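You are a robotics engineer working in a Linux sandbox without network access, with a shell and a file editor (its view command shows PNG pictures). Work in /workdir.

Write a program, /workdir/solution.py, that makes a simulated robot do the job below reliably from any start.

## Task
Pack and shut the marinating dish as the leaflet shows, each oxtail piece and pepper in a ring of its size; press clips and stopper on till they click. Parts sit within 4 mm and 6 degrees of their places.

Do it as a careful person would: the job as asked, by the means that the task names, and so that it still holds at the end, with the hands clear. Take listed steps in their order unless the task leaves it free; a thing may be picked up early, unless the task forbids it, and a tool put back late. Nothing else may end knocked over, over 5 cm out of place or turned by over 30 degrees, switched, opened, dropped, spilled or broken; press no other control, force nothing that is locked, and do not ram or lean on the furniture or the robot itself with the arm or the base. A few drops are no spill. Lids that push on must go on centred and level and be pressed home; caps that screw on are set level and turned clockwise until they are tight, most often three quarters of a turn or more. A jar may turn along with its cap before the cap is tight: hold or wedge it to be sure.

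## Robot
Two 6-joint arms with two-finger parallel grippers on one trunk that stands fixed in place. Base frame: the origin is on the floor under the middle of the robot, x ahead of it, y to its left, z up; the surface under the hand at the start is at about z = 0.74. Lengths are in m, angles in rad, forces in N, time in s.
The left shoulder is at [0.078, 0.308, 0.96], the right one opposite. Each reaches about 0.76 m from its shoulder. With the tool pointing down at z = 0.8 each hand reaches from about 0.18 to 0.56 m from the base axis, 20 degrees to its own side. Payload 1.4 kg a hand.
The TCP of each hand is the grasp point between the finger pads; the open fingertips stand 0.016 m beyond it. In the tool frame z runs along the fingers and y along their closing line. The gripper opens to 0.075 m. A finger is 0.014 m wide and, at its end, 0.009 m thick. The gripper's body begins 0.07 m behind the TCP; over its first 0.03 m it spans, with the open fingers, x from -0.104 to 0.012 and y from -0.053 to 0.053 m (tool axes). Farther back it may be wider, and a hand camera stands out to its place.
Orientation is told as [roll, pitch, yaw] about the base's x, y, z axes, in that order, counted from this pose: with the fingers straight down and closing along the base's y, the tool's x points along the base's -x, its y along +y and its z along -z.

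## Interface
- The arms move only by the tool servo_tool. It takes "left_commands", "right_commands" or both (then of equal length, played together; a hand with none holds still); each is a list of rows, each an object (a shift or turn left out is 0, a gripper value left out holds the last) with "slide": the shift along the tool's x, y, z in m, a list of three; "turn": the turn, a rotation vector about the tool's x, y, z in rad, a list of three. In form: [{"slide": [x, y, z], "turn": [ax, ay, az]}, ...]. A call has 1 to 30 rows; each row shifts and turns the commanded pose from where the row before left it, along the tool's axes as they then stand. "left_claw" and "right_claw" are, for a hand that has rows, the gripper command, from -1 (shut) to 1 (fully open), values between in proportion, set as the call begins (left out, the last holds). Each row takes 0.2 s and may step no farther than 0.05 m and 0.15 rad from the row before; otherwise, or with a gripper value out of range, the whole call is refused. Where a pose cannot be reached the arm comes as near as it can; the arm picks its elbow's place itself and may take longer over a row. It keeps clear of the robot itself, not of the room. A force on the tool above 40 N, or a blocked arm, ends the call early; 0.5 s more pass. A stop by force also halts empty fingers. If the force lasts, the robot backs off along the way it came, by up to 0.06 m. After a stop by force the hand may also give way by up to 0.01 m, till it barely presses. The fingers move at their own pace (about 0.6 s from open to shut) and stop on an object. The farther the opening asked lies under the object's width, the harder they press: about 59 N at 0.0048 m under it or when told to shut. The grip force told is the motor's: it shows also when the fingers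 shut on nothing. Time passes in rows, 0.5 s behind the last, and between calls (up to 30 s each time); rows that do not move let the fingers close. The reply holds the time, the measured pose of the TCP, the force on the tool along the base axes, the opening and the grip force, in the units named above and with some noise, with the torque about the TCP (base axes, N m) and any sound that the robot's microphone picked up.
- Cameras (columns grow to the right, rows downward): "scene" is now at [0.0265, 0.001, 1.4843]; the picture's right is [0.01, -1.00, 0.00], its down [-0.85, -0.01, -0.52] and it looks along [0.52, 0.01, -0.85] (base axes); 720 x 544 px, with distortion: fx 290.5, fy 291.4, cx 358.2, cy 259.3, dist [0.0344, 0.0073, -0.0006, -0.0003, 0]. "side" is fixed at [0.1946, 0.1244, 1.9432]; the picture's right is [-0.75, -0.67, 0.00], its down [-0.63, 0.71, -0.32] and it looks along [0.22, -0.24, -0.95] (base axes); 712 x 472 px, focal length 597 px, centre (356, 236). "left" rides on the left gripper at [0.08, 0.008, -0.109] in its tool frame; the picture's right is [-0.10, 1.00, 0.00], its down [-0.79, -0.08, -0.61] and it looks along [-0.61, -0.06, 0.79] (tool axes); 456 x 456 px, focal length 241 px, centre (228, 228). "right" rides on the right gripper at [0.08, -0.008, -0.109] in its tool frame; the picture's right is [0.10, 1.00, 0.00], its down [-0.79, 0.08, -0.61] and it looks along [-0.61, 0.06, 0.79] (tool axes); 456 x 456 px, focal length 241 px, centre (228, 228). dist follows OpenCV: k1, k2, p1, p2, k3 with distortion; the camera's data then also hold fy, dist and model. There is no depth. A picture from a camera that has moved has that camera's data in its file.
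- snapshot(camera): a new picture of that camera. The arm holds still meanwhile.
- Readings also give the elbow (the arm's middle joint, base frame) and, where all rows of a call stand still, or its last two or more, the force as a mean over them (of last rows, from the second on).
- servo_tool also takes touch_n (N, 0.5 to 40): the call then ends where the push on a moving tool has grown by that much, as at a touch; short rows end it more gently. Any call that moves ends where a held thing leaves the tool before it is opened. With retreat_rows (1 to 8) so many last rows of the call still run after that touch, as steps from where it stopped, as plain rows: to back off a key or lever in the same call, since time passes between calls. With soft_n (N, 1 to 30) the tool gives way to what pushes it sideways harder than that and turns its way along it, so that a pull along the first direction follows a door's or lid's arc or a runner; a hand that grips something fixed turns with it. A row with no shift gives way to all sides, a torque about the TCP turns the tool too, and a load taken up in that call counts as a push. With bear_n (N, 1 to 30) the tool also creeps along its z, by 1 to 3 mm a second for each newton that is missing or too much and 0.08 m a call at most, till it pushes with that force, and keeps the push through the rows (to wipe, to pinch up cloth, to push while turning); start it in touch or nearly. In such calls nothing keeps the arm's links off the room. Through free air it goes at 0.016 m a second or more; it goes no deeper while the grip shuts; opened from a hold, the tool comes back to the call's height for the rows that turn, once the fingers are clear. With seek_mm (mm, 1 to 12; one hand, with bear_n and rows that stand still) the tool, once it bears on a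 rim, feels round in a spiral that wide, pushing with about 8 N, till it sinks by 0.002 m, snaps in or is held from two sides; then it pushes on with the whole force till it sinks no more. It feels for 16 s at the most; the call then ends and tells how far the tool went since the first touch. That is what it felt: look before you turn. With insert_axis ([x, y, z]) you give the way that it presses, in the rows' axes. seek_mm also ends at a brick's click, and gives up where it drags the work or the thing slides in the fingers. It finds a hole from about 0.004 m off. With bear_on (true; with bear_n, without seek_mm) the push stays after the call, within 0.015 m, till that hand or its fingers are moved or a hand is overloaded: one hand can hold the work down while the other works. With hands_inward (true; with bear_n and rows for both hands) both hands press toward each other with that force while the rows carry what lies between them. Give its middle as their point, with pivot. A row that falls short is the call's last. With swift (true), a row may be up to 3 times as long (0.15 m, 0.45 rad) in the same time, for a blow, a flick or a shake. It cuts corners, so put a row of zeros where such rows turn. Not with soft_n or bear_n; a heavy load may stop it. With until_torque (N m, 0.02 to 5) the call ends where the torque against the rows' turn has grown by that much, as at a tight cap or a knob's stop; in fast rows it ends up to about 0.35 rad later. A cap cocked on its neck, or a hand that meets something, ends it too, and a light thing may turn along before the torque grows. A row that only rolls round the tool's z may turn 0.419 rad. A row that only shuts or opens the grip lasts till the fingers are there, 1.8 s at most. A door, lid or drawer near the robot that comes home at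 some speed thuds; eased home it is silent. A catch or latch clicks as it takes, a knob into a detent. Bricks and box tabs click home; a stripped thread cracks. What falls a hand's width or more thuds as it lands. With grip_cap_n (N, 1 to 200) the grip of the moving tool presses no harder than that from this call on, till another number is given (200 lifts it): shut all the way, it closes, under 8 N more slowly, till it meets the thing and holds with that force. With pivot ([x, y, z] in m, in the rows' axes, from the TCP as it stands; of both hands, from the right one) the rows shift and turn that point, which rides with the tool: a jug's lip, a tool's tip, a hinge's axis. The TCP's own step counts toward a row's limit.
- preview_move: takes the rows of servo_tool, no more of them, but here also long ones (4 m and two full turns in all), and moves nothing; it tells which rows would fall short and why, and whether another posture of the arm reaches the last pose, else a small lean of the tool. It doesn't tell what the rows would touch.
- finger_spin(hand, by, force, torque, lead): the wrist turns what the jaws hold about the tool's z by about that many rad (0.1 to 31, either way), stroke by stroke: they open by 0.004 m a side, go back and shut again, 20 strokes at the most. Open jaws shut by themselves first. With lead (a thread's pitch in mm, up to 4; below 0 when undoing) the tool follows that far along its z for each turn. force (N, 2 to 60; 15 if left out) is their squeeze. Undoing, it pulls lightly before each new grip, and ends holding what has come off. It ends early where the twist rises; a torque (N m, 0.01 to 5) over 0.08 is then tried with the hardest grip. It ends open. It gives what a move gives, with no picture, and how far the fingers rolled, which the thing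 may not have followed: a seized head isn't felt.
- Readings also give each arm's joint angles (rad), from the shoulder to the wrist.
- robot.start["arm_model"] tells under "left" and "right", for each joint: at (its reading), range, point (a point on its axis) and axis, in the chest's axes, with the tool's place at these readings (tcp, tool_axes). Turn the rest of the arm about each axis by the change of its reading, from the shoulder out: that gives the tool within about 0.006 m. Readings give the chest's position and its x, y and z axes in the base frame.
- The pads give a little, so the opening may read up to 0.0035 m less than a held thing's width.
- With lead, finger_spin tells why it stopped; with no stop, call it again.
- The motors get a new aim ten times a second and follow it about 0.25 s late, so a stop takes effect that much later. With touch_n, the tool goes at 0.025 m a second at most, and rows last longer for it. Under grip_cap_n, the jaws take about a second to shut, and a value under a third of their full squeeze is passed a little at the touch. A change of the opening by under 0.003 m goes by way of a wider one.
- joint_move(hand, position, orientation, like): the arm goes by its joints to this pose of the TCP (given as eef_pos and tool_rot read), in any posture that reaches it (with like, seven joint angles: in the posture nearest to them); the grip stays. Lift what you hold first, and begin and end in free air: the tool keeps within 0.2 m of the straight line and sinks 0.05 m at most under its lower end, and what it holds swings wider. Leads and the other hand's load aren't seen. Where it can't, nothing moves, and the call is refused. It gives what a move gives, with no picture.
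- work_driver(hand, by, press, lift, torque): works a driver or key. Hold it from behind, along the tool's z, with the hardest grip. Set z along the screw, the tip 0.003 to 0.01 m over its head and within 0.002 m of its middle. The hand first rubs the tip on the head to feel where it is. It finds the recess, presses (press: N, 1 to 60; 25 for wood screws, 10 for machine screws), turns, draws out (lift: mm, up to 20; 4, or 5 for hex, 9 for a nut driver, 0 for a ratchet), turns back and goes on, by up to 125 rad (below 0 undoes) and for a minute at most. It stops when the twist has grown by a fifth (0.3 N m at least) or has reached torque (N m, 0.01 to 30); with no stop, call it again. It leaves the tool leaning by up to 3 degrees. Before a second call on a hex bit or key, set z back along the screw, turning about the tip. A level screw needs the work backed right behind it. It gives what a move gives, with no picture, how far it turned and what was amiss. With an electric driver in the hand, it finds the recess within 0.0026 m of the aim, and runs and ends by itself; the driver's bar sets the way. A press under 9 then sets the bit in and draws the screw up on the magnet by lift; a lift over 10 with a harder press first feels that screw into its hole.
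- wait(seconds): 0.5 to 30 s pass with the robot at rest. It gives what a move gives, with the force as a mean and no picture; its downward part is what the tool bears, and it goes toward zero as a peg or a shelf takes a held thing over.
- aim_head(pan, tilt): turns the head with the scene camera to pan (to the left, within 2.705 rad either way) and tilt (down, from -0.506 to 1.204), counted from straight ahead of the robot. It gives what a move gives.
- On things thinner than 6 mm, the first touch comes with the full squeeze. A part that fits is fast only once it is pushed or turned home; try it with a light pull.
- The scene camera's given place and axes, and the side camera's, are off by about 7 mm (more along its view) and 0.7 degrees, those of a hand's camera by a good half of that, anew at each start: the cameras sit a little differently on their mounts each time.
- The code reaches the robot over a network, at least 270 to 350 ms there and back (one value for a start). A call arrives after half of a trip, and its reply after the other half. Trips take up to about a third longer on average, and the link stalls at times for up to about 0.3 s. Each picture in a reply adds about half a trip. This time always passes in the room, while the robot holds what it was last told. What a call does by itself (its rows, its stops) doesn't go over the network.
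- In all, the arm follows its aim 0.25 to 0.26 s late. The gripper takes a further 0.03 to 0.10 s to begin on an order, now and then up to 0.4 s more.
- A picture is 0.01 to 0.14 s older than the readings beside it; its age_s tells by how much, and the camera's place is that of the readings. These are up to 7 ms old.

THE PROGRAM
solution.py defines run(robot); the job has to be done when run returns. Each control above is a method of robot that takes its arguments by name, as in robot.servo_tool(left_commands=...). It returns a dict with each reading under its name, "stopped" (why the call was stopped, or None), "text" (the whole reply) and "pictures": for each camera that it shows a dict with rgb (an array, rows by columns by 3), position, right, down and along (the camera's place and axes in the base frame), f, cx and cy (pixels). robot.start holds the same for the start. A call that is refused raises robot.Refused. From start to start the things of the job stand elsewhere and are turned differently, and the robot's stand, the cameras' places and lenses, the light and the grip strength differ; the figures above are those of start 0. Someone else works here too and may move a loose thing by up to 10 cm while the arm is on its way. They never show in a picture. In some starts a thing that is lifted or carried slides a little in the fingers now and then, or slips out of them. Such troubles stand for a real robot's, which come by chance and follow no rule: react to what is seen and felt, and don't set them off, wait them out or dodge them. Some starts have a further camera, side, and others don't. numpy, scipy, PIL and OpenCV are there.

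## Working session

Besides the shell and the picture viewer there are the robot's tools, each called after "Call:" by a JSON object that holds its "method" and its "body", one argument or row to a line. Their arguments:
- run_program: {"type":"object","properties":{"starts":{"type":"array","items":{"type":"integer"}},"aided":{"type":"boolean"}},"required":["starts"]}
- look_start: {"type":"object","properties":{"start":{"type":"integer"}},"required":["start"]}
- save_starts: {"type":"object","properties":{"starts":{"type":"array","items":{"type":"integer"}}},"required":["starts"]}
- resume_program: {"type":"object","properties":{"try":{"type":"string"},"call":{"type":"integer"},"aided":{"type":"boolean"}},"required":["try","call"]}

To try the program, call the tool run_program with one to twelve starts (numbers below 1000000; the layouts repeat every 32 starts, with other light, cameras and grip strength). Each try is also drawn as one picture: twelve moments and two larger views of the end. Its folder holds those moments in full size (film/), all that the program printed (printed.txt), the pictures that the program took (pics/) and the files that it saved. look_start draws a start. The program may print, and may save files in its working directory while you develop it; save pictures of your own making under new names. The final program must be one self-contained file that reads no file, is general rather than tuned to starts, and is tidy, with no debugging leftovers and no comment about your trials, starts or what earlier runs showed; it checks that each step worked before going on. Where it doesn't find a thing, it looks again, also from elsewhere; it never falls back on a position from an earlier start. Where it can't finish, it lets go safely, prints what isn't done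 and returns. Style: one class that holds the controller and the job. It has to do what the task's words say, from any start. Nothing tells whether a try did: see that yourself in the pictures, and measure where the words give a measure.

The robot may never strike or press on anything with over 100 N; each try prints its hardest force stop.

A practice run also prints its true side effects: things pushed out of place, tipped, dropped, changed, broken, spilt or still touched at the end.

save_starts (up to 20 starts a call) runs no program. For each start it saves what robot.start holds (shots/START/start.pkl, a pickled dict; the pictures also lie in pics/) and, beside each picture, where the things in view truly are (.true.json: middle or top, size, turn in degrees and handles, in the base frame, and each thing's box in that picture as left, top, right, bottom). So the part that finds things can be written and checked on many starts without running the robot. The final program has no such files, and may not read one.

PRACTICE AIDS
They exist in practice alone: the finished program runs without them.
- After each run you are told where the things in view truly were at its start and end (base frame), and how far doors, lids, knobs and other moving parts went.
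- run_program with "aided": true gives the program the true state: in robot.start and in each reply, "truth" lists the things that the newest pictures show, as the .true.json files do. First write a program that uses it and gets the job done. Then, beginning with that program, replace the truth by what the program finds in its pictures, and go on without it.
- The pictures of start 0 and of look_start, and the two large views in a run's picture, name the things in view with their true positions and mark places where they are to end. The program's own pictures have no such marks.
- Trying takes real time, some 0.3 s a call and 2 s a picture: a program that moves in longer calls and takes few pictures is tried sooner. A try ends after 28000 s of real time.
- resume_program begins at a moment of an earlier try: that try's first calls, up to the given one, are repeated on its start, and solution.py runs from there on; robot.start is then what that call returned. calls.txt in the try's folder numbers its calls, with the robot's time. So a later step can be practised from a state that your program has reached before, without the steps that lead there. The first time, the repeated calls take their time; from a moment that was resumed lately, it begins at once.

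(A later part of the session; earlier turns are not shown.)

```bash
cd /workdir/dev; ls; wc -l src/*; cat src/a_geom.py
```

```text
__pycache__
b1.py
b2.py
base.py
build.py
cal007.pkl
carve.py
d1.py
d2.py
dishobs.pkl
dv.py
ed.py
f1.txt
f2.txt
feas.py
feas2.py
geo.pkl
geo.py
geo2.pkl
geo2.py
img
k1.py
k2.py
k3.py
k4.py
kin0.py
lag.py
lagdata.pkl
meet.pkl
mont.py
nofood.py
ox1.py
ox2.py
ox3.py
ox4.py
ox_large.pkl
ox_small.pkl
oxfit.pkl
oxobs.pkl
p1.py
p10.py
p11.py
p2.py
p3.py
p4.py
p5.py
p6.py
p7.py
p8.py
p8.txt
p9.py
pbase.py
pdev.py
r1.py
rackcams.pkl
rackobs.pkl
replay.py
scenes.pkl
show.py
sol.py
src
src_v1
src_v2
sv.py
t1.py
t10.py
t11.py
t12.py
t13.py
t14.py
t15.py
t16.py
t17.py
t18.py
t19.py
t2.py
t20.py
t21.py
t22.py
t23.py
t24.py
t25.py
t26.py
t27.py
t28.py
t3.py
t4.py
t5.py
t6.py
t7.py
t8.py
t9.py
tab.py
top.py
vis.py
wrap.py
  169 src/a_geom.py
  414 src/b_vision.py
  401 src/c_robot.py
  205 src/d_survey.py
  473 src/e_job.py
   72 src/feas0.py
 1734 total
"""Pack the marinating dish with rack, peppers and oxtail, then shut it with lid, clips and stopper."""
import copy
import math
from dataclasses import dataclass, field, replace

import cv2
import numpy as np
from scipy.optimize import least_squares, linear_sum_assignment
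from scipy.spatial.transform import Rotation

MM = 0.001
DEG = math.pi / 180
TABLE = 0.74
SIDE = {"right": 1, "left": -1}
OTHER = {"right": "left", "left": "right"}


# ---------------------------------------------------------------- poses (4 x 4 matrices)

def shift(x=0.0, y=0.0, z=0.0):
    pose = np.eye(4)
    pose[:3, 3] = x, y, z
    return pose


def turn(axis, angle):
    """Turn about axis 0, 1 or 2; an array of angles gives an array of poses."""
    angle = np.asarray(angle, float)
    pose = np.tile(np.eye(4), angle.shape + (1, 1))
    i, j = (axis + 1) % 3, (axis + 2) % 3
    pose[..., i, i] = pose[..., j, j] = np.cos(angle)
    pose[..., j, i] = np.sin(angle)
    pose[..., i, j] = -np.sin(angle)
    return pose


def upright(x, y, z, yaw=0.0):
    return shift(x, y, z) @ turn(2, yaw)


def step(twist):
    """The pose that a shift (first three numbers) and a rotation vector (last three) lead to."""
    pose = shift(*twist[:3])
    pose[:3, :3] = cv2.Rodrigues(np.array(twist[3:6], float))[0]
    return pose


def between(a, b):
    """The step from pose a to pose b, in the axes of a."""
    pose = np.linalg.solve(a, b)
    return np.r_[pose[:3, 3], Rotation.from_matrix(pose[:3, :3]).as_rotvec()]


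def apply(pose, points):
    return np.asarray(points) @ pose[:3, :3].T + pose[:3, 3]


def spread_over(poses, points):
    return points @ poses[:, :3, :3].transpose(0, 2, 1) + poses[:, None, :3, 3]


def heading(pose):
    return math.atan2(pose[1, 0] - pose[0, 1], pose[0, 0] + pose[1, 1])


def lean(pose):
    return math.acos(min(1.0, max(-1.0, pose[2, 2])))


def apart(a, b):
    return math.hypot(a[0, 3] - b[0, 3], a[1, 3] - b[1, 3])


def wrap(angle, period=2 * math.pi):
    return (angle + period / 2) % period - period / 2


DOWN = np.diag([-1.0, 1.0, -1.0, 1.0])


# ---------------------------------------------------------------- the arms

SHOULDER = {"right": np.array([0.06, -0.3, 0.96]), "left": np.array([0.06, 0.3, 0.96])}
UPPER_ARM, FOREARM, CRANK, WRIST = 0.264, math.hypot(0.06, 0.245), math.atan2(0.06, 0.245), 0.074
FLANGE = np.array([0.044, 0.0, 0.1663])
LOWEST = np.array([-2.4, -1.536, CRANK, -1.536, -1.536, -2.059])
HIGHEST = np.array([2.4, 2.059, 3.054, 1.536, 1.536, 2.059])
STIFFNESS = np.array([80.0, 80.0, 80.0, 10.0, 10.0, 10.0])      # N m a radian


def forward(hand, q):
    return (upright(*SHOULDER[hand], q[0]) @ shift(0.02) @ turn(1, q[1]) @ shift(z=UPPER_ARM) @ turn(1, q[2])
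            @ shift(-0.06, 0, 0.245) @ turn(1, q[3]) @ shift(z=WRIST) @ turn(0, q[4]) @ turn(2, q[5]) @ shift(*FLANGE))


def inverse(hand, pose):
    """Joint angles for one tool pose or an array of them; a pose too far away gives a straight elbow."""
    axes = pose[..., :3, :3]
    wrist = pose[..., :3, 3] - axes @ FLANGE - SHOULDER[hand]
    swing = np.arctan2(wrist[..., 1], wrist[..., 0])
    m = turn(2, -swing)[..., :3, :3] @ axes
    pitch = np.arctan2(m[..., 0, 2], m[..., 2, 2]) % (2 * math.pi)
    out = np.hypot(wrist[..., 0], wrist[..., 1]) - 0.02 - WRIST * np.sin(pitch)
    up = wrist[..., 2] - WRIST * np.cos(pitch)
    bend = np.arccos(np.clip((out ** 2 + up ** 2 - UPPER_ARM ** 2 - FOREARM ** 2) / (2 * UPPER_ARM * FOREARM), -1, 1))
    raised = np.arctan2(out, up) - np.arctan2(FOREARM * np.sin(bend), UPPER_ARM + FOREARM * np.cos(bend))
    return np.stack([swing, raised, bend + CRANK, pitch - raised - bend - CRANK,
                     np.arcsin(np.clip(-m[..., 1, 2], -1, 1)), np.arctan2(m[..., 1, 0], m[..., 1, 1])], -1)


def give(hand, q):
    """By how much the joints' aims must lead for each newton that the tool is to push along x, y and z."""
    slopes = np.array([(forward(hand, q + 1e-5 * axis) - forward(hand, q))[:3, 3] / 1e-5 for axis in np.eye(6)])
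    return slopes / STIFFNESS[:, None]


def gripper_outline():
    """Points on the edges of the shut gripper, and for each the way in which it moves as the jaws open."""
    def line(a, b, spacing):
        return np.linspace(a, b, int(np.linalg.norm(np.subtract(a, b)) / spacing) + 2)

    steps = [(16, -7, 7, 9.5, 4.5), (4.5, -34, 7, 10, 4.5), (-13, -54, 8, 18, 5), (-32.5, -104, 12, 20, 8)]
    finger = np.vstack([np.vstack([line((fin, y, z), (back, y, z), spacing) for y in (0, thick)]
                                  + [[(x, thick / 2, z) for x in (fin, back)]]
                                  + [[(x, y, z - 9) for x in (fin, back) for y in (0, thick)]])
                        for z, fin, back, thick, spacing in steps])
    body = [line((x, -53, z), (x, 53, z), 18) for x in (-104, 12) for z in (-62, -100)]
    body += [line((-104, y, -62), (12, y, -62), 18) for y in (-53, 53)]
    body += [line((12, y, -102), (66, y, -102), 14) for y in (-14, 14)]
    body += [line((x, -22, z), (x, 22, z), 15) for x, z in ((62, -104), (82, -92), (100, -108), (98, -132))]
    body = np.vstack(body)
    points = np.vstack([finger, finger * (1, -1, 1), body]) * MM
    return points, np.outer(np.repeat([0.5, -0.5, 0.0], [len(finger), len(finger), len(body)]), (0, 1, 0))


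GRIPPER, GRIPPER_OPENS = gripper_outline()
FINGER = np.array([(x, y, z) for z, fin, back, thick in ((16, -7, 7, 9), (-24, -37, 9, 14), (-54, -104, 12, 17))
                   for x in (fin, back) for y in (0, thick)]) * MM     # as the camera sees it, level by level
WIDEST = 0.075
PINCH = 0.010       # how far beyond the TCP the pads hold a part


@dataclass
class Block:
    """An obstacle: a box about the origin of its pose, with rounded upright edges."""
    pose: np.ndarray
    half: np.ndarray
    corner: float = 0.0

    def distance(self, points):
        over = np.abs((points - self.pose[:3, 3]) @ self.pose[:3, :3]) - self.half
        x, y, z = over[..., 0] + self.corner, over[..., 1] + self.corner, over[..., 2]
        flat = np.hypot(np.maximum(x, 0), np.maximum(y, 0)) + np.minimum(np.maximum(x, y), 0) - self.corner
        return np.hypot(np.maximum(flat, 0), np.maximum(z, 0)) + np.minimum(np.maximum(flat, z), 0)


def clearance(points, blocks, enough):
    """For each row of points, the least distance to the table and to the blocks, as far as it is under enough."""
    cloud = points.reshape(-1, 3)
    x, y, z = np.ascontiguousarray(cloud.T)
    least = np.minimum(z - TABLE, enough)
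    low, high = np.array([x.min(), y.min(), z.min()]), np.array([x.max(), y.max(), z.max()])
    for block in blocks:
        middle, reach = block.pose[:3, 3], np.abs(block.pose[:3, :3]) @ block.half + enough
        if (low < middle + reach).all() and (high > middle - reach).all():
            near = np.flatnonzero(z < middle[2] + reach[2])
            near = near[(np.abs(x[near] - middle[0]) < reach[0]) & (np.abs(y[near] - middle[1]) < reach[1])]
            least[near] = np.minimum(least[near], block.distance(cloud[near]))
    return least.reshape(points.shape[:-1]).min(-1)
```

```bash
cd /workdir/dev; cat src/b_vision.py
```

```text
# ---------------------------------------------------------------- the parts (sizes in mm, origin under the middle)

def box(x, y, half_x, half_y, low, high):
    return np.array([(x + a * half_x, y + b * half_y, z) for a in (1, -1) for b in (1, -1) for z in (low, high)]) * MM


def lathe(*profile, x=0.0, y=0.0, stretch=1.0):
    """The corners of a round solid from (radius, height) pairs; stretch makes it longer along y."""
    t = np.arange(28) * 2 * math.pi / 28
    return np.vstack([np.c_[x + r * np.cos(t), y + stretch * r * np.sin(t), np.full(28, z)] for r, z in profile]) * MM


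def crown(radii, heights, top, inset, corners=range(12)):
    """The corners of a flat, uneven solid from the radius and height of its rim at every 30 degrees."""
    t, r, z = np.array([np.arange(12) * 30 * DEG, radii, heights])[:, list(corners)]
    return np.vstack([np.c_[r * np.cos(t), r * np.sin(t), z],
                      np.c_[(r - inset) * np.cos(t), (r - inset) * np.sin(t), np.full(len(t), top)]]) * MM


def fourfold(x, y):
    return [(a * x, b * y) for a in (1, -1) for b in (1, -1)]


@dataclass(eq=False)
class Grip:
    turns: tuple            # ways in which the hand may face, in 24ths of a turn from the part's x
    width: float
    height: float
    cost: float = 0.0
    spare: float = 8        # how much wider the jaws must be as they come down
    skew: float = 0.0       # a turn and a roll of the hand that the part follows as the jaws shut
    roll: float = 0.0
    beyond: float = 0.0     # how far past the part's middle the fingers are
    plain: "Grip" = None    # for a makeshift, the grip that it ends in

    def tool(self, facing, tilt, shut=False):
        """The tool's pose in the frame of the part."""
        askew = np.eye(4) if shut else turn(2, self.skew) @ turn(0, self.roll)
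        return turn(2, facing) @ shift(self.beyond * MM, 0, self.height * MM) @ askew @ turn(1, -tilt) @ DOWN @ shift(z=-PINCH)


def with_makeshifts(grips, skews=(), rolls=(), offsets=()):
    """These grips, and askew ones that serve to bring a part out of a tight or far place."""
    return grips + tuple(
        replace(grip, cost=grip.cost + (abs(skew) + 1.3 * abs(roll) + 2 * beyond) / 4, skew=skew * DEG, roll=roll * DEG,
                spare=8 + 0.45 * abs(skew) + 0.15 * abs(roll), beyond=beyond, plain=grip)
        for grip in grips for skew in (0, *skews) for roll in (0, *rolls) for beyond in (0, *offsets)
        if (skew or roll or beyond) and not (roll and beyond))


@dataclass(eq=False)
class Kind:
    name: str
    layers: list            # (colour, least step of that colour at an edge, convex solids that show it)
    bulk: list              # (x, y, half x, half y, low, high, corner radius) of the room it takes
    patch: tuple = None     # (colour, its height, its length, its width) as seen from above
    grips: tuple = ()
    turns: tuple = (0, 12)  # turns that leave it as well placed, in 24ths
    swing: float = 6 * DEG  # how far its heading may be off in the head's picture
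    force: float = 200.0
    holes: np.ndarray = None


ANY = tuple(range(24))
ALONG = (23, 0, 1, 11, 12, 13)
FLOOR, RIM, PLATE, LID_UNDER, LID_TOP, KNOB_TOP = 6, 60, 7, 8, 12, 34
PEPPER_RINGS, SMALL_RINGS, LARGE_RINGS = [(36, 0), (-36, 0)], [(0, 44), (0, -44)], fourfold(76, 38)
TABS = fourfold(139.5, 38)

DISH = Kind(
    "dish",
    [("glass", 0.06, [np.vstack([lathe((7, 1.5), (7, RIM), x=x, y=y) for x, y in fourfold(118, 75)])]
      + [box(x, y, 15, 13.5, 54, RIM) for x, y in fourfold(138, 38)])],
    [(a * 124, 0, 3, 82, 0, RIM, 0) for a in (1, -1)] + [(0, a * 81, 125, 3, 0, RIM, 0) for a in (1, -1)]
    + [(x, y, 14, 14, 0, RIM, 0) for x, y in TABS])
RACK = Kind(
    "rack",
    [("teal", 0.12, [box(0, 0, 117.5, 74.5, PLATE - 3, PLATE), box(0, 0, 12, 5, PLATE, 42)]
      + [lathe((radius, PLATE), (radius, PLATE + 8), x=x, y=y)
         for radius, rings in ((28, SMALL_RINGS), (34.5, LARGE_RINGS)) for x, y in rings])],
    [(0, 0, 117.5, 74.5, 0, PLATE + 8, 0), (0, 0, 12, 5, 0, 42, 0)], ("teal", PLATE, 237, 152),
    with_makeshifts((Grip((0, 12), 10, 31), Grip((6, 18), 24, 31, 0.3)), (-30, -15, 15, 30)),
    holes=np.array([(x + r * math.cos(k * 60 * DEG), y + r * math.sin(k * 60 * DEG), PLATE - 0.2)
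                    for x, y in SMALL_RINGS + LARGE_RINGS for k, r in enumerate([13] * 6 + [0])]
                   + [(x, y, PLATE - 0.2) for x, y in PEPPER_RINGS]) * MM)
RING_WALLS = ("shade", 0.12, [lathe((radius, PLATE), (radius - 0.6, PLATE + 6.5), x=x, y=y) for radius, rings
                              in ((17.3, PEPPER_RINGS), (27.4, SMALL_RINGS), (33.7, LARGE_RINGS)) for x, y in rings])
LID = Kind(
    "lid",
    [("teal", 0.10, [lathe((20, LID_TOP), (20, KNOB_TOP))]
      + [box(x + a * 11, y, 1.5, 11.5, LID_TOP, LID_TOP + 3) for x, y in TABS for a in (1, -1)]),
     ("teal", 0.04, [box(a * 117.5, 0, 2, 68, 1, LID_UNDER) for a in (1, -1)]
      + [box(0, a * 74.5, 111, 2, 1, LID_UNDER) for a in (1, -1)]),
     ("glass", 0.03, [box(0, 0, 125, 82, LID_UNDER, LID_TOP)]
      + [box(x, y, 15, 14, LID_UNDER, LID_TOP) for x, y in fourfold(138, 38)])],
    [(0, 0, 125, 82, 0, LID_TOP, 0), (0, 0, 20, 20, 0, KNOB_TOP, 20)] + [(x, y, 14, 14, 0, 15, 0) for x, y in TABS],
    ("teal", 23, 52, 40), (Grip(ANY, 40, 24),))
TRAY = Kind(
    "tray", [("glass", 0.08, [np.vstack([lathe((4, 0), (15, 12), (15, 14), x=x, y=y) for x, y in fourfold(104, 61)])])],
    [(a * 115, 0, 4, 76, 0, 17, 0) for a in (1, -1)] + [(0, a * 72, 119, 4, 0, 17, 0) for a in (1, -1)],
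    ("white", 10, 238, 152))
PEPPER = Kind(
    "pepper", [("orange", 0.15, [lathe((9, 0), (13.5, 9), (15, 20), (12, 26), (6, 28))])],
    [(0, 0, 15.5, 15.5, 0, 32, 15.5)], ("orange", 16, 33, 28), (Grip(ANY, 31, 19),), ANY, 0.0, 20)
SMALL = Kind(
    "small oxtail",
    [("curry", 0.1, [crown((16.5, 18.1, 19.5, 15.5, 15.2, 16.7, 21.4, 19.6, 22.6, 17.4, 17.2, 18.8),
                           (29, 29.5, 33.5, 31.5, 28, 29.5, 29.5, 35, 31.5, 28.5, 32.5, 34.5), 35.4, 4.7)])],
    [(0, 0, 21.5, 19.5, 0, 35, 18)], ("curry", 32, 38, 34),
    (Grip(ANY, 43, 25),), ANY, 15 * DEG, 25)
LARGE = Kind(
    "large oxtail",
    [("curry", 0.1, [crown((24.1, 25.2, 20.8, 22.2, 24.2, 24.8, 27.1, 26.4, 15.9, 16.8, 23.1, 24.6),
                           (32, 28.5, 29.5, 30, 32.5, 31, 31.5, 32, 33, 34, 32.5, 33.5), 33.3, 1.9, half)
                     for half in (range(9), (8, 9, 10, 11, 0, 2))])],
    [(0, 0, 28, 23.5, 0, 35, 23)], ("curry", 32, 52, 41),
    (Grip(ALONG, 48, 25), Grip(ANY, 55, 25, 0.7)), ANY, 15 * DEG, 25)
CLIP = Kind(
    "clip", [("blue", 0.2, [box(0, 0, 18.5, 8, 16, 23)] + [box(a * 17, 0, 1.5, 8, 0, 23) for a in (1, -1)])],
    [(0, 0, 18.5, 8, 0, 23, 0)], ("blue", 16, 41, 21),
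    with_makeshifts((Grip((6, 18), 37, 17), Grip((0, 12), 16, 17, 0.5)), (-28, -14, 14, 28), (-12, 12), (7,)),
    swing=24 * DEG)
STOPPER = Kind(
    "stopper", [("red", 0.15, [lathe((11, 12.5), (11, 25)), lathe((5.5, 0), (5.5, 12.5))])],
    [(0, 0, 11, 11, 0, 25, 11)], ("red", 18, 26, 21), (Grip(ANY, 22, 21),), ANY, 0.0)
FLAT = (DISH, RACK, LID, TRAY)
OXTAIL = (SMALL, LARGE)
FOOD = (PEPPER,) + OXTAIL
CLICKING = (CLIP, STOPPER)

# The leaflet's steps in order: the part, the part that takes it, its seats on that, and how deep it sinks into them.
STEPS = [(RACK, DISH, [shift(z=FLOOR * MM)], (RIM - FLOOR) * MM)]
STEPS += [(kind, RACK, [shift(x * MM, y * MM, PLATE * MM) for x, y in rings], (RIM - FLOOR - PLATE) * MM)
          for kind, rings in zip(FOOD, (PEPPER_RINGS, SMALL_RINGS, LARGE_RINGS))]
STEPS += [(LID, DISH, [shift(z=(RIM - LID_UNDER) * MM)], LID_UNDER * MM),
          (CLIP, LID, [upright(x * MM, y * MM, -6 * MM, 90 * DEG) for x, y in TABS], 16 * MM),
          (STOPPER, LID, [shift(z=21.5 * MM)], 12.5 * MM)]
COUNT = {DISH: 1, TRAY: 1, **{kind: len(seats) for kind, _, seats, _ in STEPS}}


# ---------------------------------------------------------------- pictures

CELL = 0.002
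NEAREST = 0.03
CHART = np.dstack(np.meshgrid(np.arange(0.1, 1.0, CELL), np.arange(-0.9, 0.9, CELL), 0.0))


class View:
    """A picture without distortion, the pose of its camera, and the pixels that the hand hides."""

    def __init__(self, picture, camera):
        self.camera, self.focal = camera, picture["f"]
        self.rgb = picture["rgb"]
        self.centre = np.array([picture["cx"], picture["cy"]]) - 0.5
        if "dist" in picture:
            lens = np.array([[self.focal, 0, self.centre[0]], [0, picture["fy"], self.centre[1]], [0, 0, 1]])
            ideal = lens.copy()
            ideal[1, 1] = self.focal
            self.rgb = cv2.undistort(self.rgb, lens, np.asarray(picture["dist"]), None, ideal)
        self.smooth = cv2.GaussianBlur(self.rgb.astype(np.float32), (0, 0), 0.6) + 6
        self.hues = np.moveaxis(3 * self.smooth / self.smooth.sum(-1, keepdims=True), -1, 0)
        self.hidden = np.ones(self.rgb.shape[:2], np.uint8)
        self.hidden[3:-3, 3:-3] = 0
        self.maps = {}

    def local(self, points):
        return (points - self.camera[:3, 3]) @ self.camera[:3, :3]

    def pixels(self, points):
        local = self.local(points)
        return local[..., :2] / np.maximum(local[..., 2:], 0.005) * self.focal + self.centre

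    def on_level(self, pixels, height):
        pixels = np.asarray(pixels, float)
        rays = np.dstack([(np.atleast_2d(pixels)[None] - self.centre) / self.focal, [[1.0] * len(np.atleast_2d(pixels))]])
        rays = rays[0] @ self.camera[:3, :3].T
        points = self.camera[:3, 3] + rays * (height - self.camera[2, 3]) / np.minimum(rays[:, 2:], -0.02)
        return points.reshape(pixels.shape[:-1] + (3,))

    def hide(self, points):
        """Mark the pixels that the hull of these points covers."""
        hull = cv2.convexHull(np.clip(self.pixels(points), -4000, 4000).astype(np.int32))
        cv2.fillConvexPoly(self.hidden, hull, 1)
        cv2.polylines(self.hidden, [hull], True, 1, 3)

    def shows(self, pixels):
        col, row = (np.clip(np.rint(pixels[..., k]), 0, self.hidden.shape[1 - k] - 1).astype(int) for k in (0, 1))
        return self.hidden[row, col] == 0

    def colour(self, name):
        """How much of that colour each pixel has, whatever its brightness."""
        if name not in self.maps:
            r, g, b = self.hues
            self.maps[name] = {"teal": (g + b) / 2 - r, "glass": np.minimum(b - r, 0.1), "blue": np.maximum(b - g, 0),
                               "red": r - 2 * g + b, "orange": np.maximum(r - 1.5 * g, 0), "curry": g - b,
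                               "shade": -np.log(self.smooth[..., 1])}[name]
        return self.maps[name]

    def chart(self, name, height):
        """From above, the cells of CHART at that height which have that colour and no other."""
        r, g, b = self.hues
        wood = np.median(self.smooth[(r - b > 0.45) & (g > b)], 0)
        grey = np.minimum(0.55 - np.abs(r - b) / (3 * (wood[0] - wood[2]) / wood.sum()), 0.25 - np.abs(r - g))
        tests = {"teal": (g - r - 0.3, b - r - 0.25, 0.2 + g - b), "blue": (b - g - 0.24,),
                 "red": (r - 2 * g + b - 0.65, 0.22 + b - g), "orange": (r - 1.5 * g - 0.28, g - b - 0.22),
                 "curry": (g - b - 0.46, r - g - 0.2, 0.45 + 1.5 * g - r), "grey": (grey,),
                 "white": (grey, self.smooth[..., 2] / wood[2] - 1.5), "wood": (-grey, 0.62 + b - g, g - b - 0.1, 0.75 + g - r, r - g)}
        pixels = self.pixels(CHART + (0, 0, height))
        return ((sample(np.minimum.reduce(tests[name]), pixels) > 0) & self.shows(pixels)).astype(np.uint8)

    def holes(self):
        """The middles of the small spots that are not teal and have teal all round."""
        if "holes" not in self.maps:
            teal = self.smooth[..., 1:].mean(-1) - self.smooth[..., 0]
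            around = cv2.morphologyEx(teal, cv2.MORPH_CLOSE, cv2.getStructuringElement(cv2.MORPH_ELLIPSE, (19, 19)))
            depth = (around - teal) / np.maximum(around, 15) * (around > 15)
            _, labels, stats, _ = cv2.connectedComponentsWithStats((depth > 0.38).astype(np.uint8))
            spots = []
            for label, (x, y, w, h, area) in enumerate(stats):
                if label and 4 <= area <= 260 and max(w, h) <= 20 and area >= 0.5 * w * h and min(x, y) > 0:
                    window = np.s_[y - 1:y + h + 1, x - 1:x + w + 1]
                    near = cv2.dilate((labels[window] == label).astype(np.uint8), np.ones((3, 3)))
                    m = cv2.moments(np.clip((depth[window] - 0.15) / 0.45, 0, 1) * near)
                    if depth[window].max() > 0.6:
                        spots.append((x - 1 + m["m10"] / m["m00"], y - 1 + m["m01"] / m["m00"]))
            self.maps["holes"] = np.array(spots).reshape(-1, 2)
        return self.maps["holes"]


def sample(image, pixels):
    flat = pixels.reshape(-1, pixels.shape[-2], 2).astype(np.float32)
    return cv2.remap(image, flat, None, cv2.INTER_LINEAR, borderMode=cv2.BORDER_REPLICATE).reshape(pixels.shape[:-1])


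def patches(kind, view, foot):
    """Where patches lie that could be this part, standing at that height: (how unlike, size, pose), best first."""
    colour, height, length, width = kind.patch
    cells = view.chart(colour, foot + height * MM)
    disc = cv2.getStructuringElement(cv2.MORPH_ELLIPSE, (9, 9) if colour in ("teal", "white") else (3, 3))
    cells = cv2.morphologyEx(cells, cv2.MORPH_CLOSE, np.ones((3, 3)))
    cv2.drawContours(cells, cv2.findContours(cells, cv2.RETR_EXTERNAL, cv2.CHAIN_APPROX_SIMPLE)[0], -1, 1, cv2.FILLED)
    found = []
    for contour in cv2.findContours(cv2.morphologyEx(cells, cv2.MORPH_OPEN, disc), cv2.RETR_EXTERNAL, cv2.CHAIN_APPROX_SIMPLE)[0]:
        m = cv2.moments(cv2.convexHull(contour))
        if m["m00"] > 4:
            spread, axes = np.linalg.eigh(np.array([[m["mu20"], m["mu11"]], [m["mu11"], m["mu02"]]]) / m["m00"])
            sides = np.sqrt(spread[::-1]) * (3.5 if length > 100 else 4) * CELL + CELL
            unlike = np.linalg.norm(np.log(sides / (length * MM, width * MM)))
            x, y = CHART[0, 0, :2] + np.array([m["m10"], m["m01"]]) / m["m00"] * CELL
            found.append((unlike, math.sqrt(sides.prod()), upright(x, y, foot, math.atan2(axes[1, 1], axes[0, 1]))))
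    return sorted(found, key=lambda entry: entry[0])


def leaflet_feet(view):
    """The middles of the lower edges of the leaflets: long edges with the table before them and paper behind."""
    grey = view.chart("grey", TABLE).astype(np.float32)

    def band(near, far):
        return cv2.blur(np.roll(grey, -round((near + far) / 2 / CELL), 1), (round((far - near) / CELL), round(0.42 / CELL)))

    score = np.minimum(band(0.002, 0.014) - band(-0.014, -0.002), 1.4 * band(0.18, 0.24)) * (CHART[..., 0] > 0.45)
    feet = []
    while score.max() > 0.55:
        foot = CHART[np.unravel_index(score.argmax(), score.shape)] + (0, 0, TABLE)
        score[np.abs(CHART[..., 1] - foot[1]) < 0.4] = 0
        feet.append(foot)
    return feet


def outline(solids, pose, view, spacing=2.5):
    """Points on the outline of these solids: in the part's frame, as pixels, and the way out of the outline."""
    found, hulls = [], []
    for solid in solids:
        depth = view.local(apply(pose, solid))[:, 2]
        if depth.max() <= NEAREST:
            continue
        if depth.min() <= NEAREST:          # cut off what lies behind the camera
            a, b = (k.ravel() for k in np.meshgrid(np.flatnonzero(depth > NEAREST), np.flatnonzero(depth <= NEAREST)))
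            cut = solid[a] + (solid[b] - solid[a]) * ((depth[a] - NEAREST) / (depth[a] - depth[b]))[:, None]
            solid = np.vstack([solid[depth > NEAREST], cut])
            depth = view.local(apply(pose, solid))[:, 2]
        corners = view.pixels(apply(pose, solid))
        a = cv2.convexHull(corners.astype(np.float32), returnPoints=False)[:, 0]
        b = np.roll(a, -1)
        along = corners[b] - corners[a]
        length = np.linalg.norm(along, axis=1) + 1e-9
        normal = np.c_[along[:, 1], -along[:, 0]] / length[:, None]
        ends = np.r_[0, np.cumsum(length)]
        at = np.arange(spacing / 2, ends[-1], spacing)
        edge = np.searchsorted(ends, at) - 1
        t = ((at - ends[edge]) / length[edge])[:, None]
        w = t * depth[a[edge], None] / (t * depth[a[edge], None] + (1 - t) * depth[b[edge], None])
        found.append(np.c_[solid[a[edge]] * (1 - w) + solid[b[edge]] * w, corners[a[edge]] + along[edge] * t,
                           normal[edge], np.full(len(at), len(hulls))])
        hulls.append((normal, (corners[a] * normal).sum(1)))
    found = np.vstack(found + [np.zeros((0, 8))])
    found = found[(np.abs(found[:, 3:5] - view.centre) < 1.5 * view.centre).all(1)]
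    for index, (normal, offset) in enumerate(hulls):
        outside = ((found[:, 3:5] + 1.5 * found[:, 5:7]) @ normal.T - offset).max(1) > 0
        found = found[outside | (found[:, 7] == index)]
    return found[:, :3], found[:, 3:5], found[:, 5:7]


def edges(image, pixels, normals, reach):
    """Along each normal, where the colour falls off most steeply, and by how much."""
    t = np.arange(-reach - 1, reach + 1.01, 0.5)
    profile = sample(image, pixels[:, None] + normals[:, None] * t[:, None])
    fall, t, rows = profile[:, :-4] - profile[:, 4:], t[2:-2], np.arange(len(pixels))
    peak = (fall[:, 1:-1] >= fall[:, :-2]) & (fall[:, 1:-1] > fall[:, 2:])
    best = 1 + (peak * fall[:, 1:-1] * np.exp(-0.5 * (t[1:-1] / reach) ** 2)).argmax(1)
    before, top, after = fall[rows, best - 1], fall[rows, best], fall[rows, best + 1]
    fine = np.clip(0.5 * (before - after) / np.minimum(before - 2 * top + after, -1e-6), -1, 1)
    return t[best] + 0.5 * fine, top * peak[rows, best - 1]


def search(kind, view, guess, span, yaws, pitch):
    """The shift (up to span, in steps of pitch) and turn of the guess whose outline the picture bears out best."""
    ticks = np.arange(-round(span / pitch), round(span / pitch) + 1) * pitch
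    shifts = np.array([(x, y, 0.0) for x in ticks for y in ticks])
    blur = max(1.0, 0.5 * pitch * view.focal / np.linalg.norm(guess[:3, 3] - view.camera[:3, 3]))
    total, seen = np.zeros((2, len(yaws), len(shifts)))
    for colour, least, solids in kind.layers:
        image = cv2.GaussianBlur(view.colour(colour), (0, 0), 0.7 * blur)
        for k, yaw in enumerate(yaws):
            pose = guess @ turn(2, yaw)
            points, pixels, normals = outline(solids, pose, view)
            every = len(points) // 110 + 1
            points, normals = apply(pose, points[::every]), normals[::every] * 1.3 * blur
            for first in range(0, len(shifts) if len(points) > 1 else 0, 4000):
                part = np.s_[first:first + 4000]
                pixels = view.pixels(points + shifts[part, None])
                length = np.minimum(np.linalg.norm(np.gradient(pixels, axis=1), axis=-1), 4 * every) * view.shows(pixels)
                fall = sample(image, pixels - normals) - sample(image, pixels + normals)
                total[k, part] += (np.tanh(fall / (2.5 * least)) * length).sum(1)
                seen[k, part] += length.sum(1)
    if kind.holes is not None and len(view.holes()):
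        spots = np.ones(view.hidden.shape, np.uint8)
        spots[tuple(np.rint(view.holes()).astype(int).T[::-1])] = 0
        spots = np.exp(-0.5 * (cv2.distanceTransform(spots, cv2.DIST_L2, 3) / blur) ** 2)
        for k, yaw in enumerate(yaws):
            total[k] += 10 * sample(spots, view.pixels(apply(guess @ turn(2, yaw), kind.holes) + shifts[:, None])).sum(1)
    score = total / (0.6 * seen + 0.4 * seen.max() + 1)
    k, best = np.unravel_index(score.argmax(), score.shape)
    return shift(*shifts[best]) @ guess @ turn(2, yaws[k])


@dataclass
class Sight:
    pose: np.ndarray
    weight: np.ndarray      # what the picture alone tells of the pose: the inverse of its covariance
    support: float          # the share of the outline in view that has an edge on it
    seen: float             # the share of the outline that is in view
    holes: int
    contrast: float         # how well the colour falls off across the outline, from -1 to 1


def fit(kind, view, guess, spread, reaches=(8, 5, 3, 2), start=None):
    """Fit the pose to the picture; spread is how far the guess may be off, along and about its axes."""
    prior = np.zeros((7, 7))
    prior[:6, :6] = np.diag(np.asarray(spread) ** -2.0) if np.ndim(spread) == 1 else np.linalg.inv(spread)
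    prior[6, 6] = 0.5 ** -2                 # the seventh unknown: how many pixels blur adds to every outline
    pose, fat = guess if start is None else start, 0.0
    for reach in reaches:
        marks, in_view, in_all, contrast = [np.zeros((0, 8))], 0, 1, 0.0
        for colour, least, solids in kind.layers:
            points, pixels, normals = outline(solids, pose, view)
            shown = view.shows(pixels) & view.shows(pixels + 2 * normals) & view.shows(pixels - 2 * normals)
            in_view, in_all = in_view + shown.sum(), in_all + len(shown)
            if shown.any():
                points, pixels, normals = points[shown], pixels[shown], normals[shown]
                offset, fall = edges(view.colour(colour), pixels, normals, reach)
                inside, outside = sample(view.colour(colour), np.array([pixels - 1.5 * normals, pixels + 1.5 * normals]))
                contrast += np.tanh((inside - outside) / (2.5 * least)).sum()
                pixels = pixels + normals * offset[:, None]
                marks.append(np.c_[points, pixels, normals, np.ones(len(points))][(fall > least) & view.shows(pixels)])
        if kind.holes is not None and reach <= 5 and len(view.holes()):
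            gaps = np.linalg.norm(view.holes()[:, None] - view.pixels(apply(pose, kind.holes)), axis=2)
            close = gaps.min(1) < min(reach, 3.5)
            for axis in np.eye(2) * 4:
                marks.append(np.c_[kind.holes[gaps.argmin(1)], view.holes(), np.tile([*axis, 0], (len(gaps), 1))][close])
        points, pixels, normals, is_edge = np.split(np.vstack(marks), [3, 5, 7], axis=1)
        for _ in range(4):
            local = view.local(apply(pose, points))
            miss = ((view.pixels(apply(pose, points)) - pixels) * normals).sum(1) + fat * is_edge[:, 0]
            pull = np.c_[normals, -(normals * local[:, :2]).sum(1) / local[:, 2]] * view.focal / local[:, 2:]
            pull = pull @ view.camera[:3, :3].T @ pose[:3, :3]
            slope = np.c_[pull, np.cross(points, pull), is_edge]
            trust = 0.5 / (1 + (miss / np.linalg.norm(normals, axis=1) / (0.35 * reach)) ** 2)
            weight = slope.T @ (slope * trust[:, None])
            change = -np.linalg.solve(weight + prior, slope.T @ (trust * miss) + prior @ np.r_[between(guess, pose), fat])
            pose, fat = pose @ step(change), fat + change[6]
    weight = weight[:6, :6] - np.outer(weight[:6, 6], weight[6, :6]) / (weight[6, 6] + prior[6, 6])
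    good = np.abs(miss) < 0.75 * reach * np.linalg.norm(normals, axis=1)
    on_edge = is_edge[:, 0] > 0
    return Sight(pose, weight, (good & on_edge).sum() / max(in_view, 12), in_view / in_all, (good & ~on_edge).sum() // 2,
                 contrast / max(in_view, 12))


def fingertips(pictures):
    """The pixels of the two open fingertips, from pictures with different backgrounds."""
    stack = np.stack([cv2.GaussianBlur(rgb[150:270].astype(np.float32), (0, 0), 0.7) for rgb in pictures])
    vivid = cv2.resize(np.median(2 * stack.max(-1) - stack.min(-1), 0), None, fx=4, fy=4, interpolation=cv2.INTER_CUBIC)
    tips = []
    for left in (100, 234):
        half = vivid[:, 4 * left:4 * (left + 122)]
        dark, bright = np.percentile(half[320:], 15), np.median(half[80:240])
        labels = cv2.connectedComponents((half < 0.55 * dark + 0.45 * bright).astype(np.uint8))[1]
        rows, cols = np.nonzero(labels == 1 + np.bincount(labels[400:].ravel(), minlength=2)[1:].argmax())
        if not len(rows):
            return None
        tips.append((left + (cols[rows < rows.min() + 14].mean() - 1.5) / 4, 150 + (rows.min() - 2) / 4))
    return np.array(tips)
```

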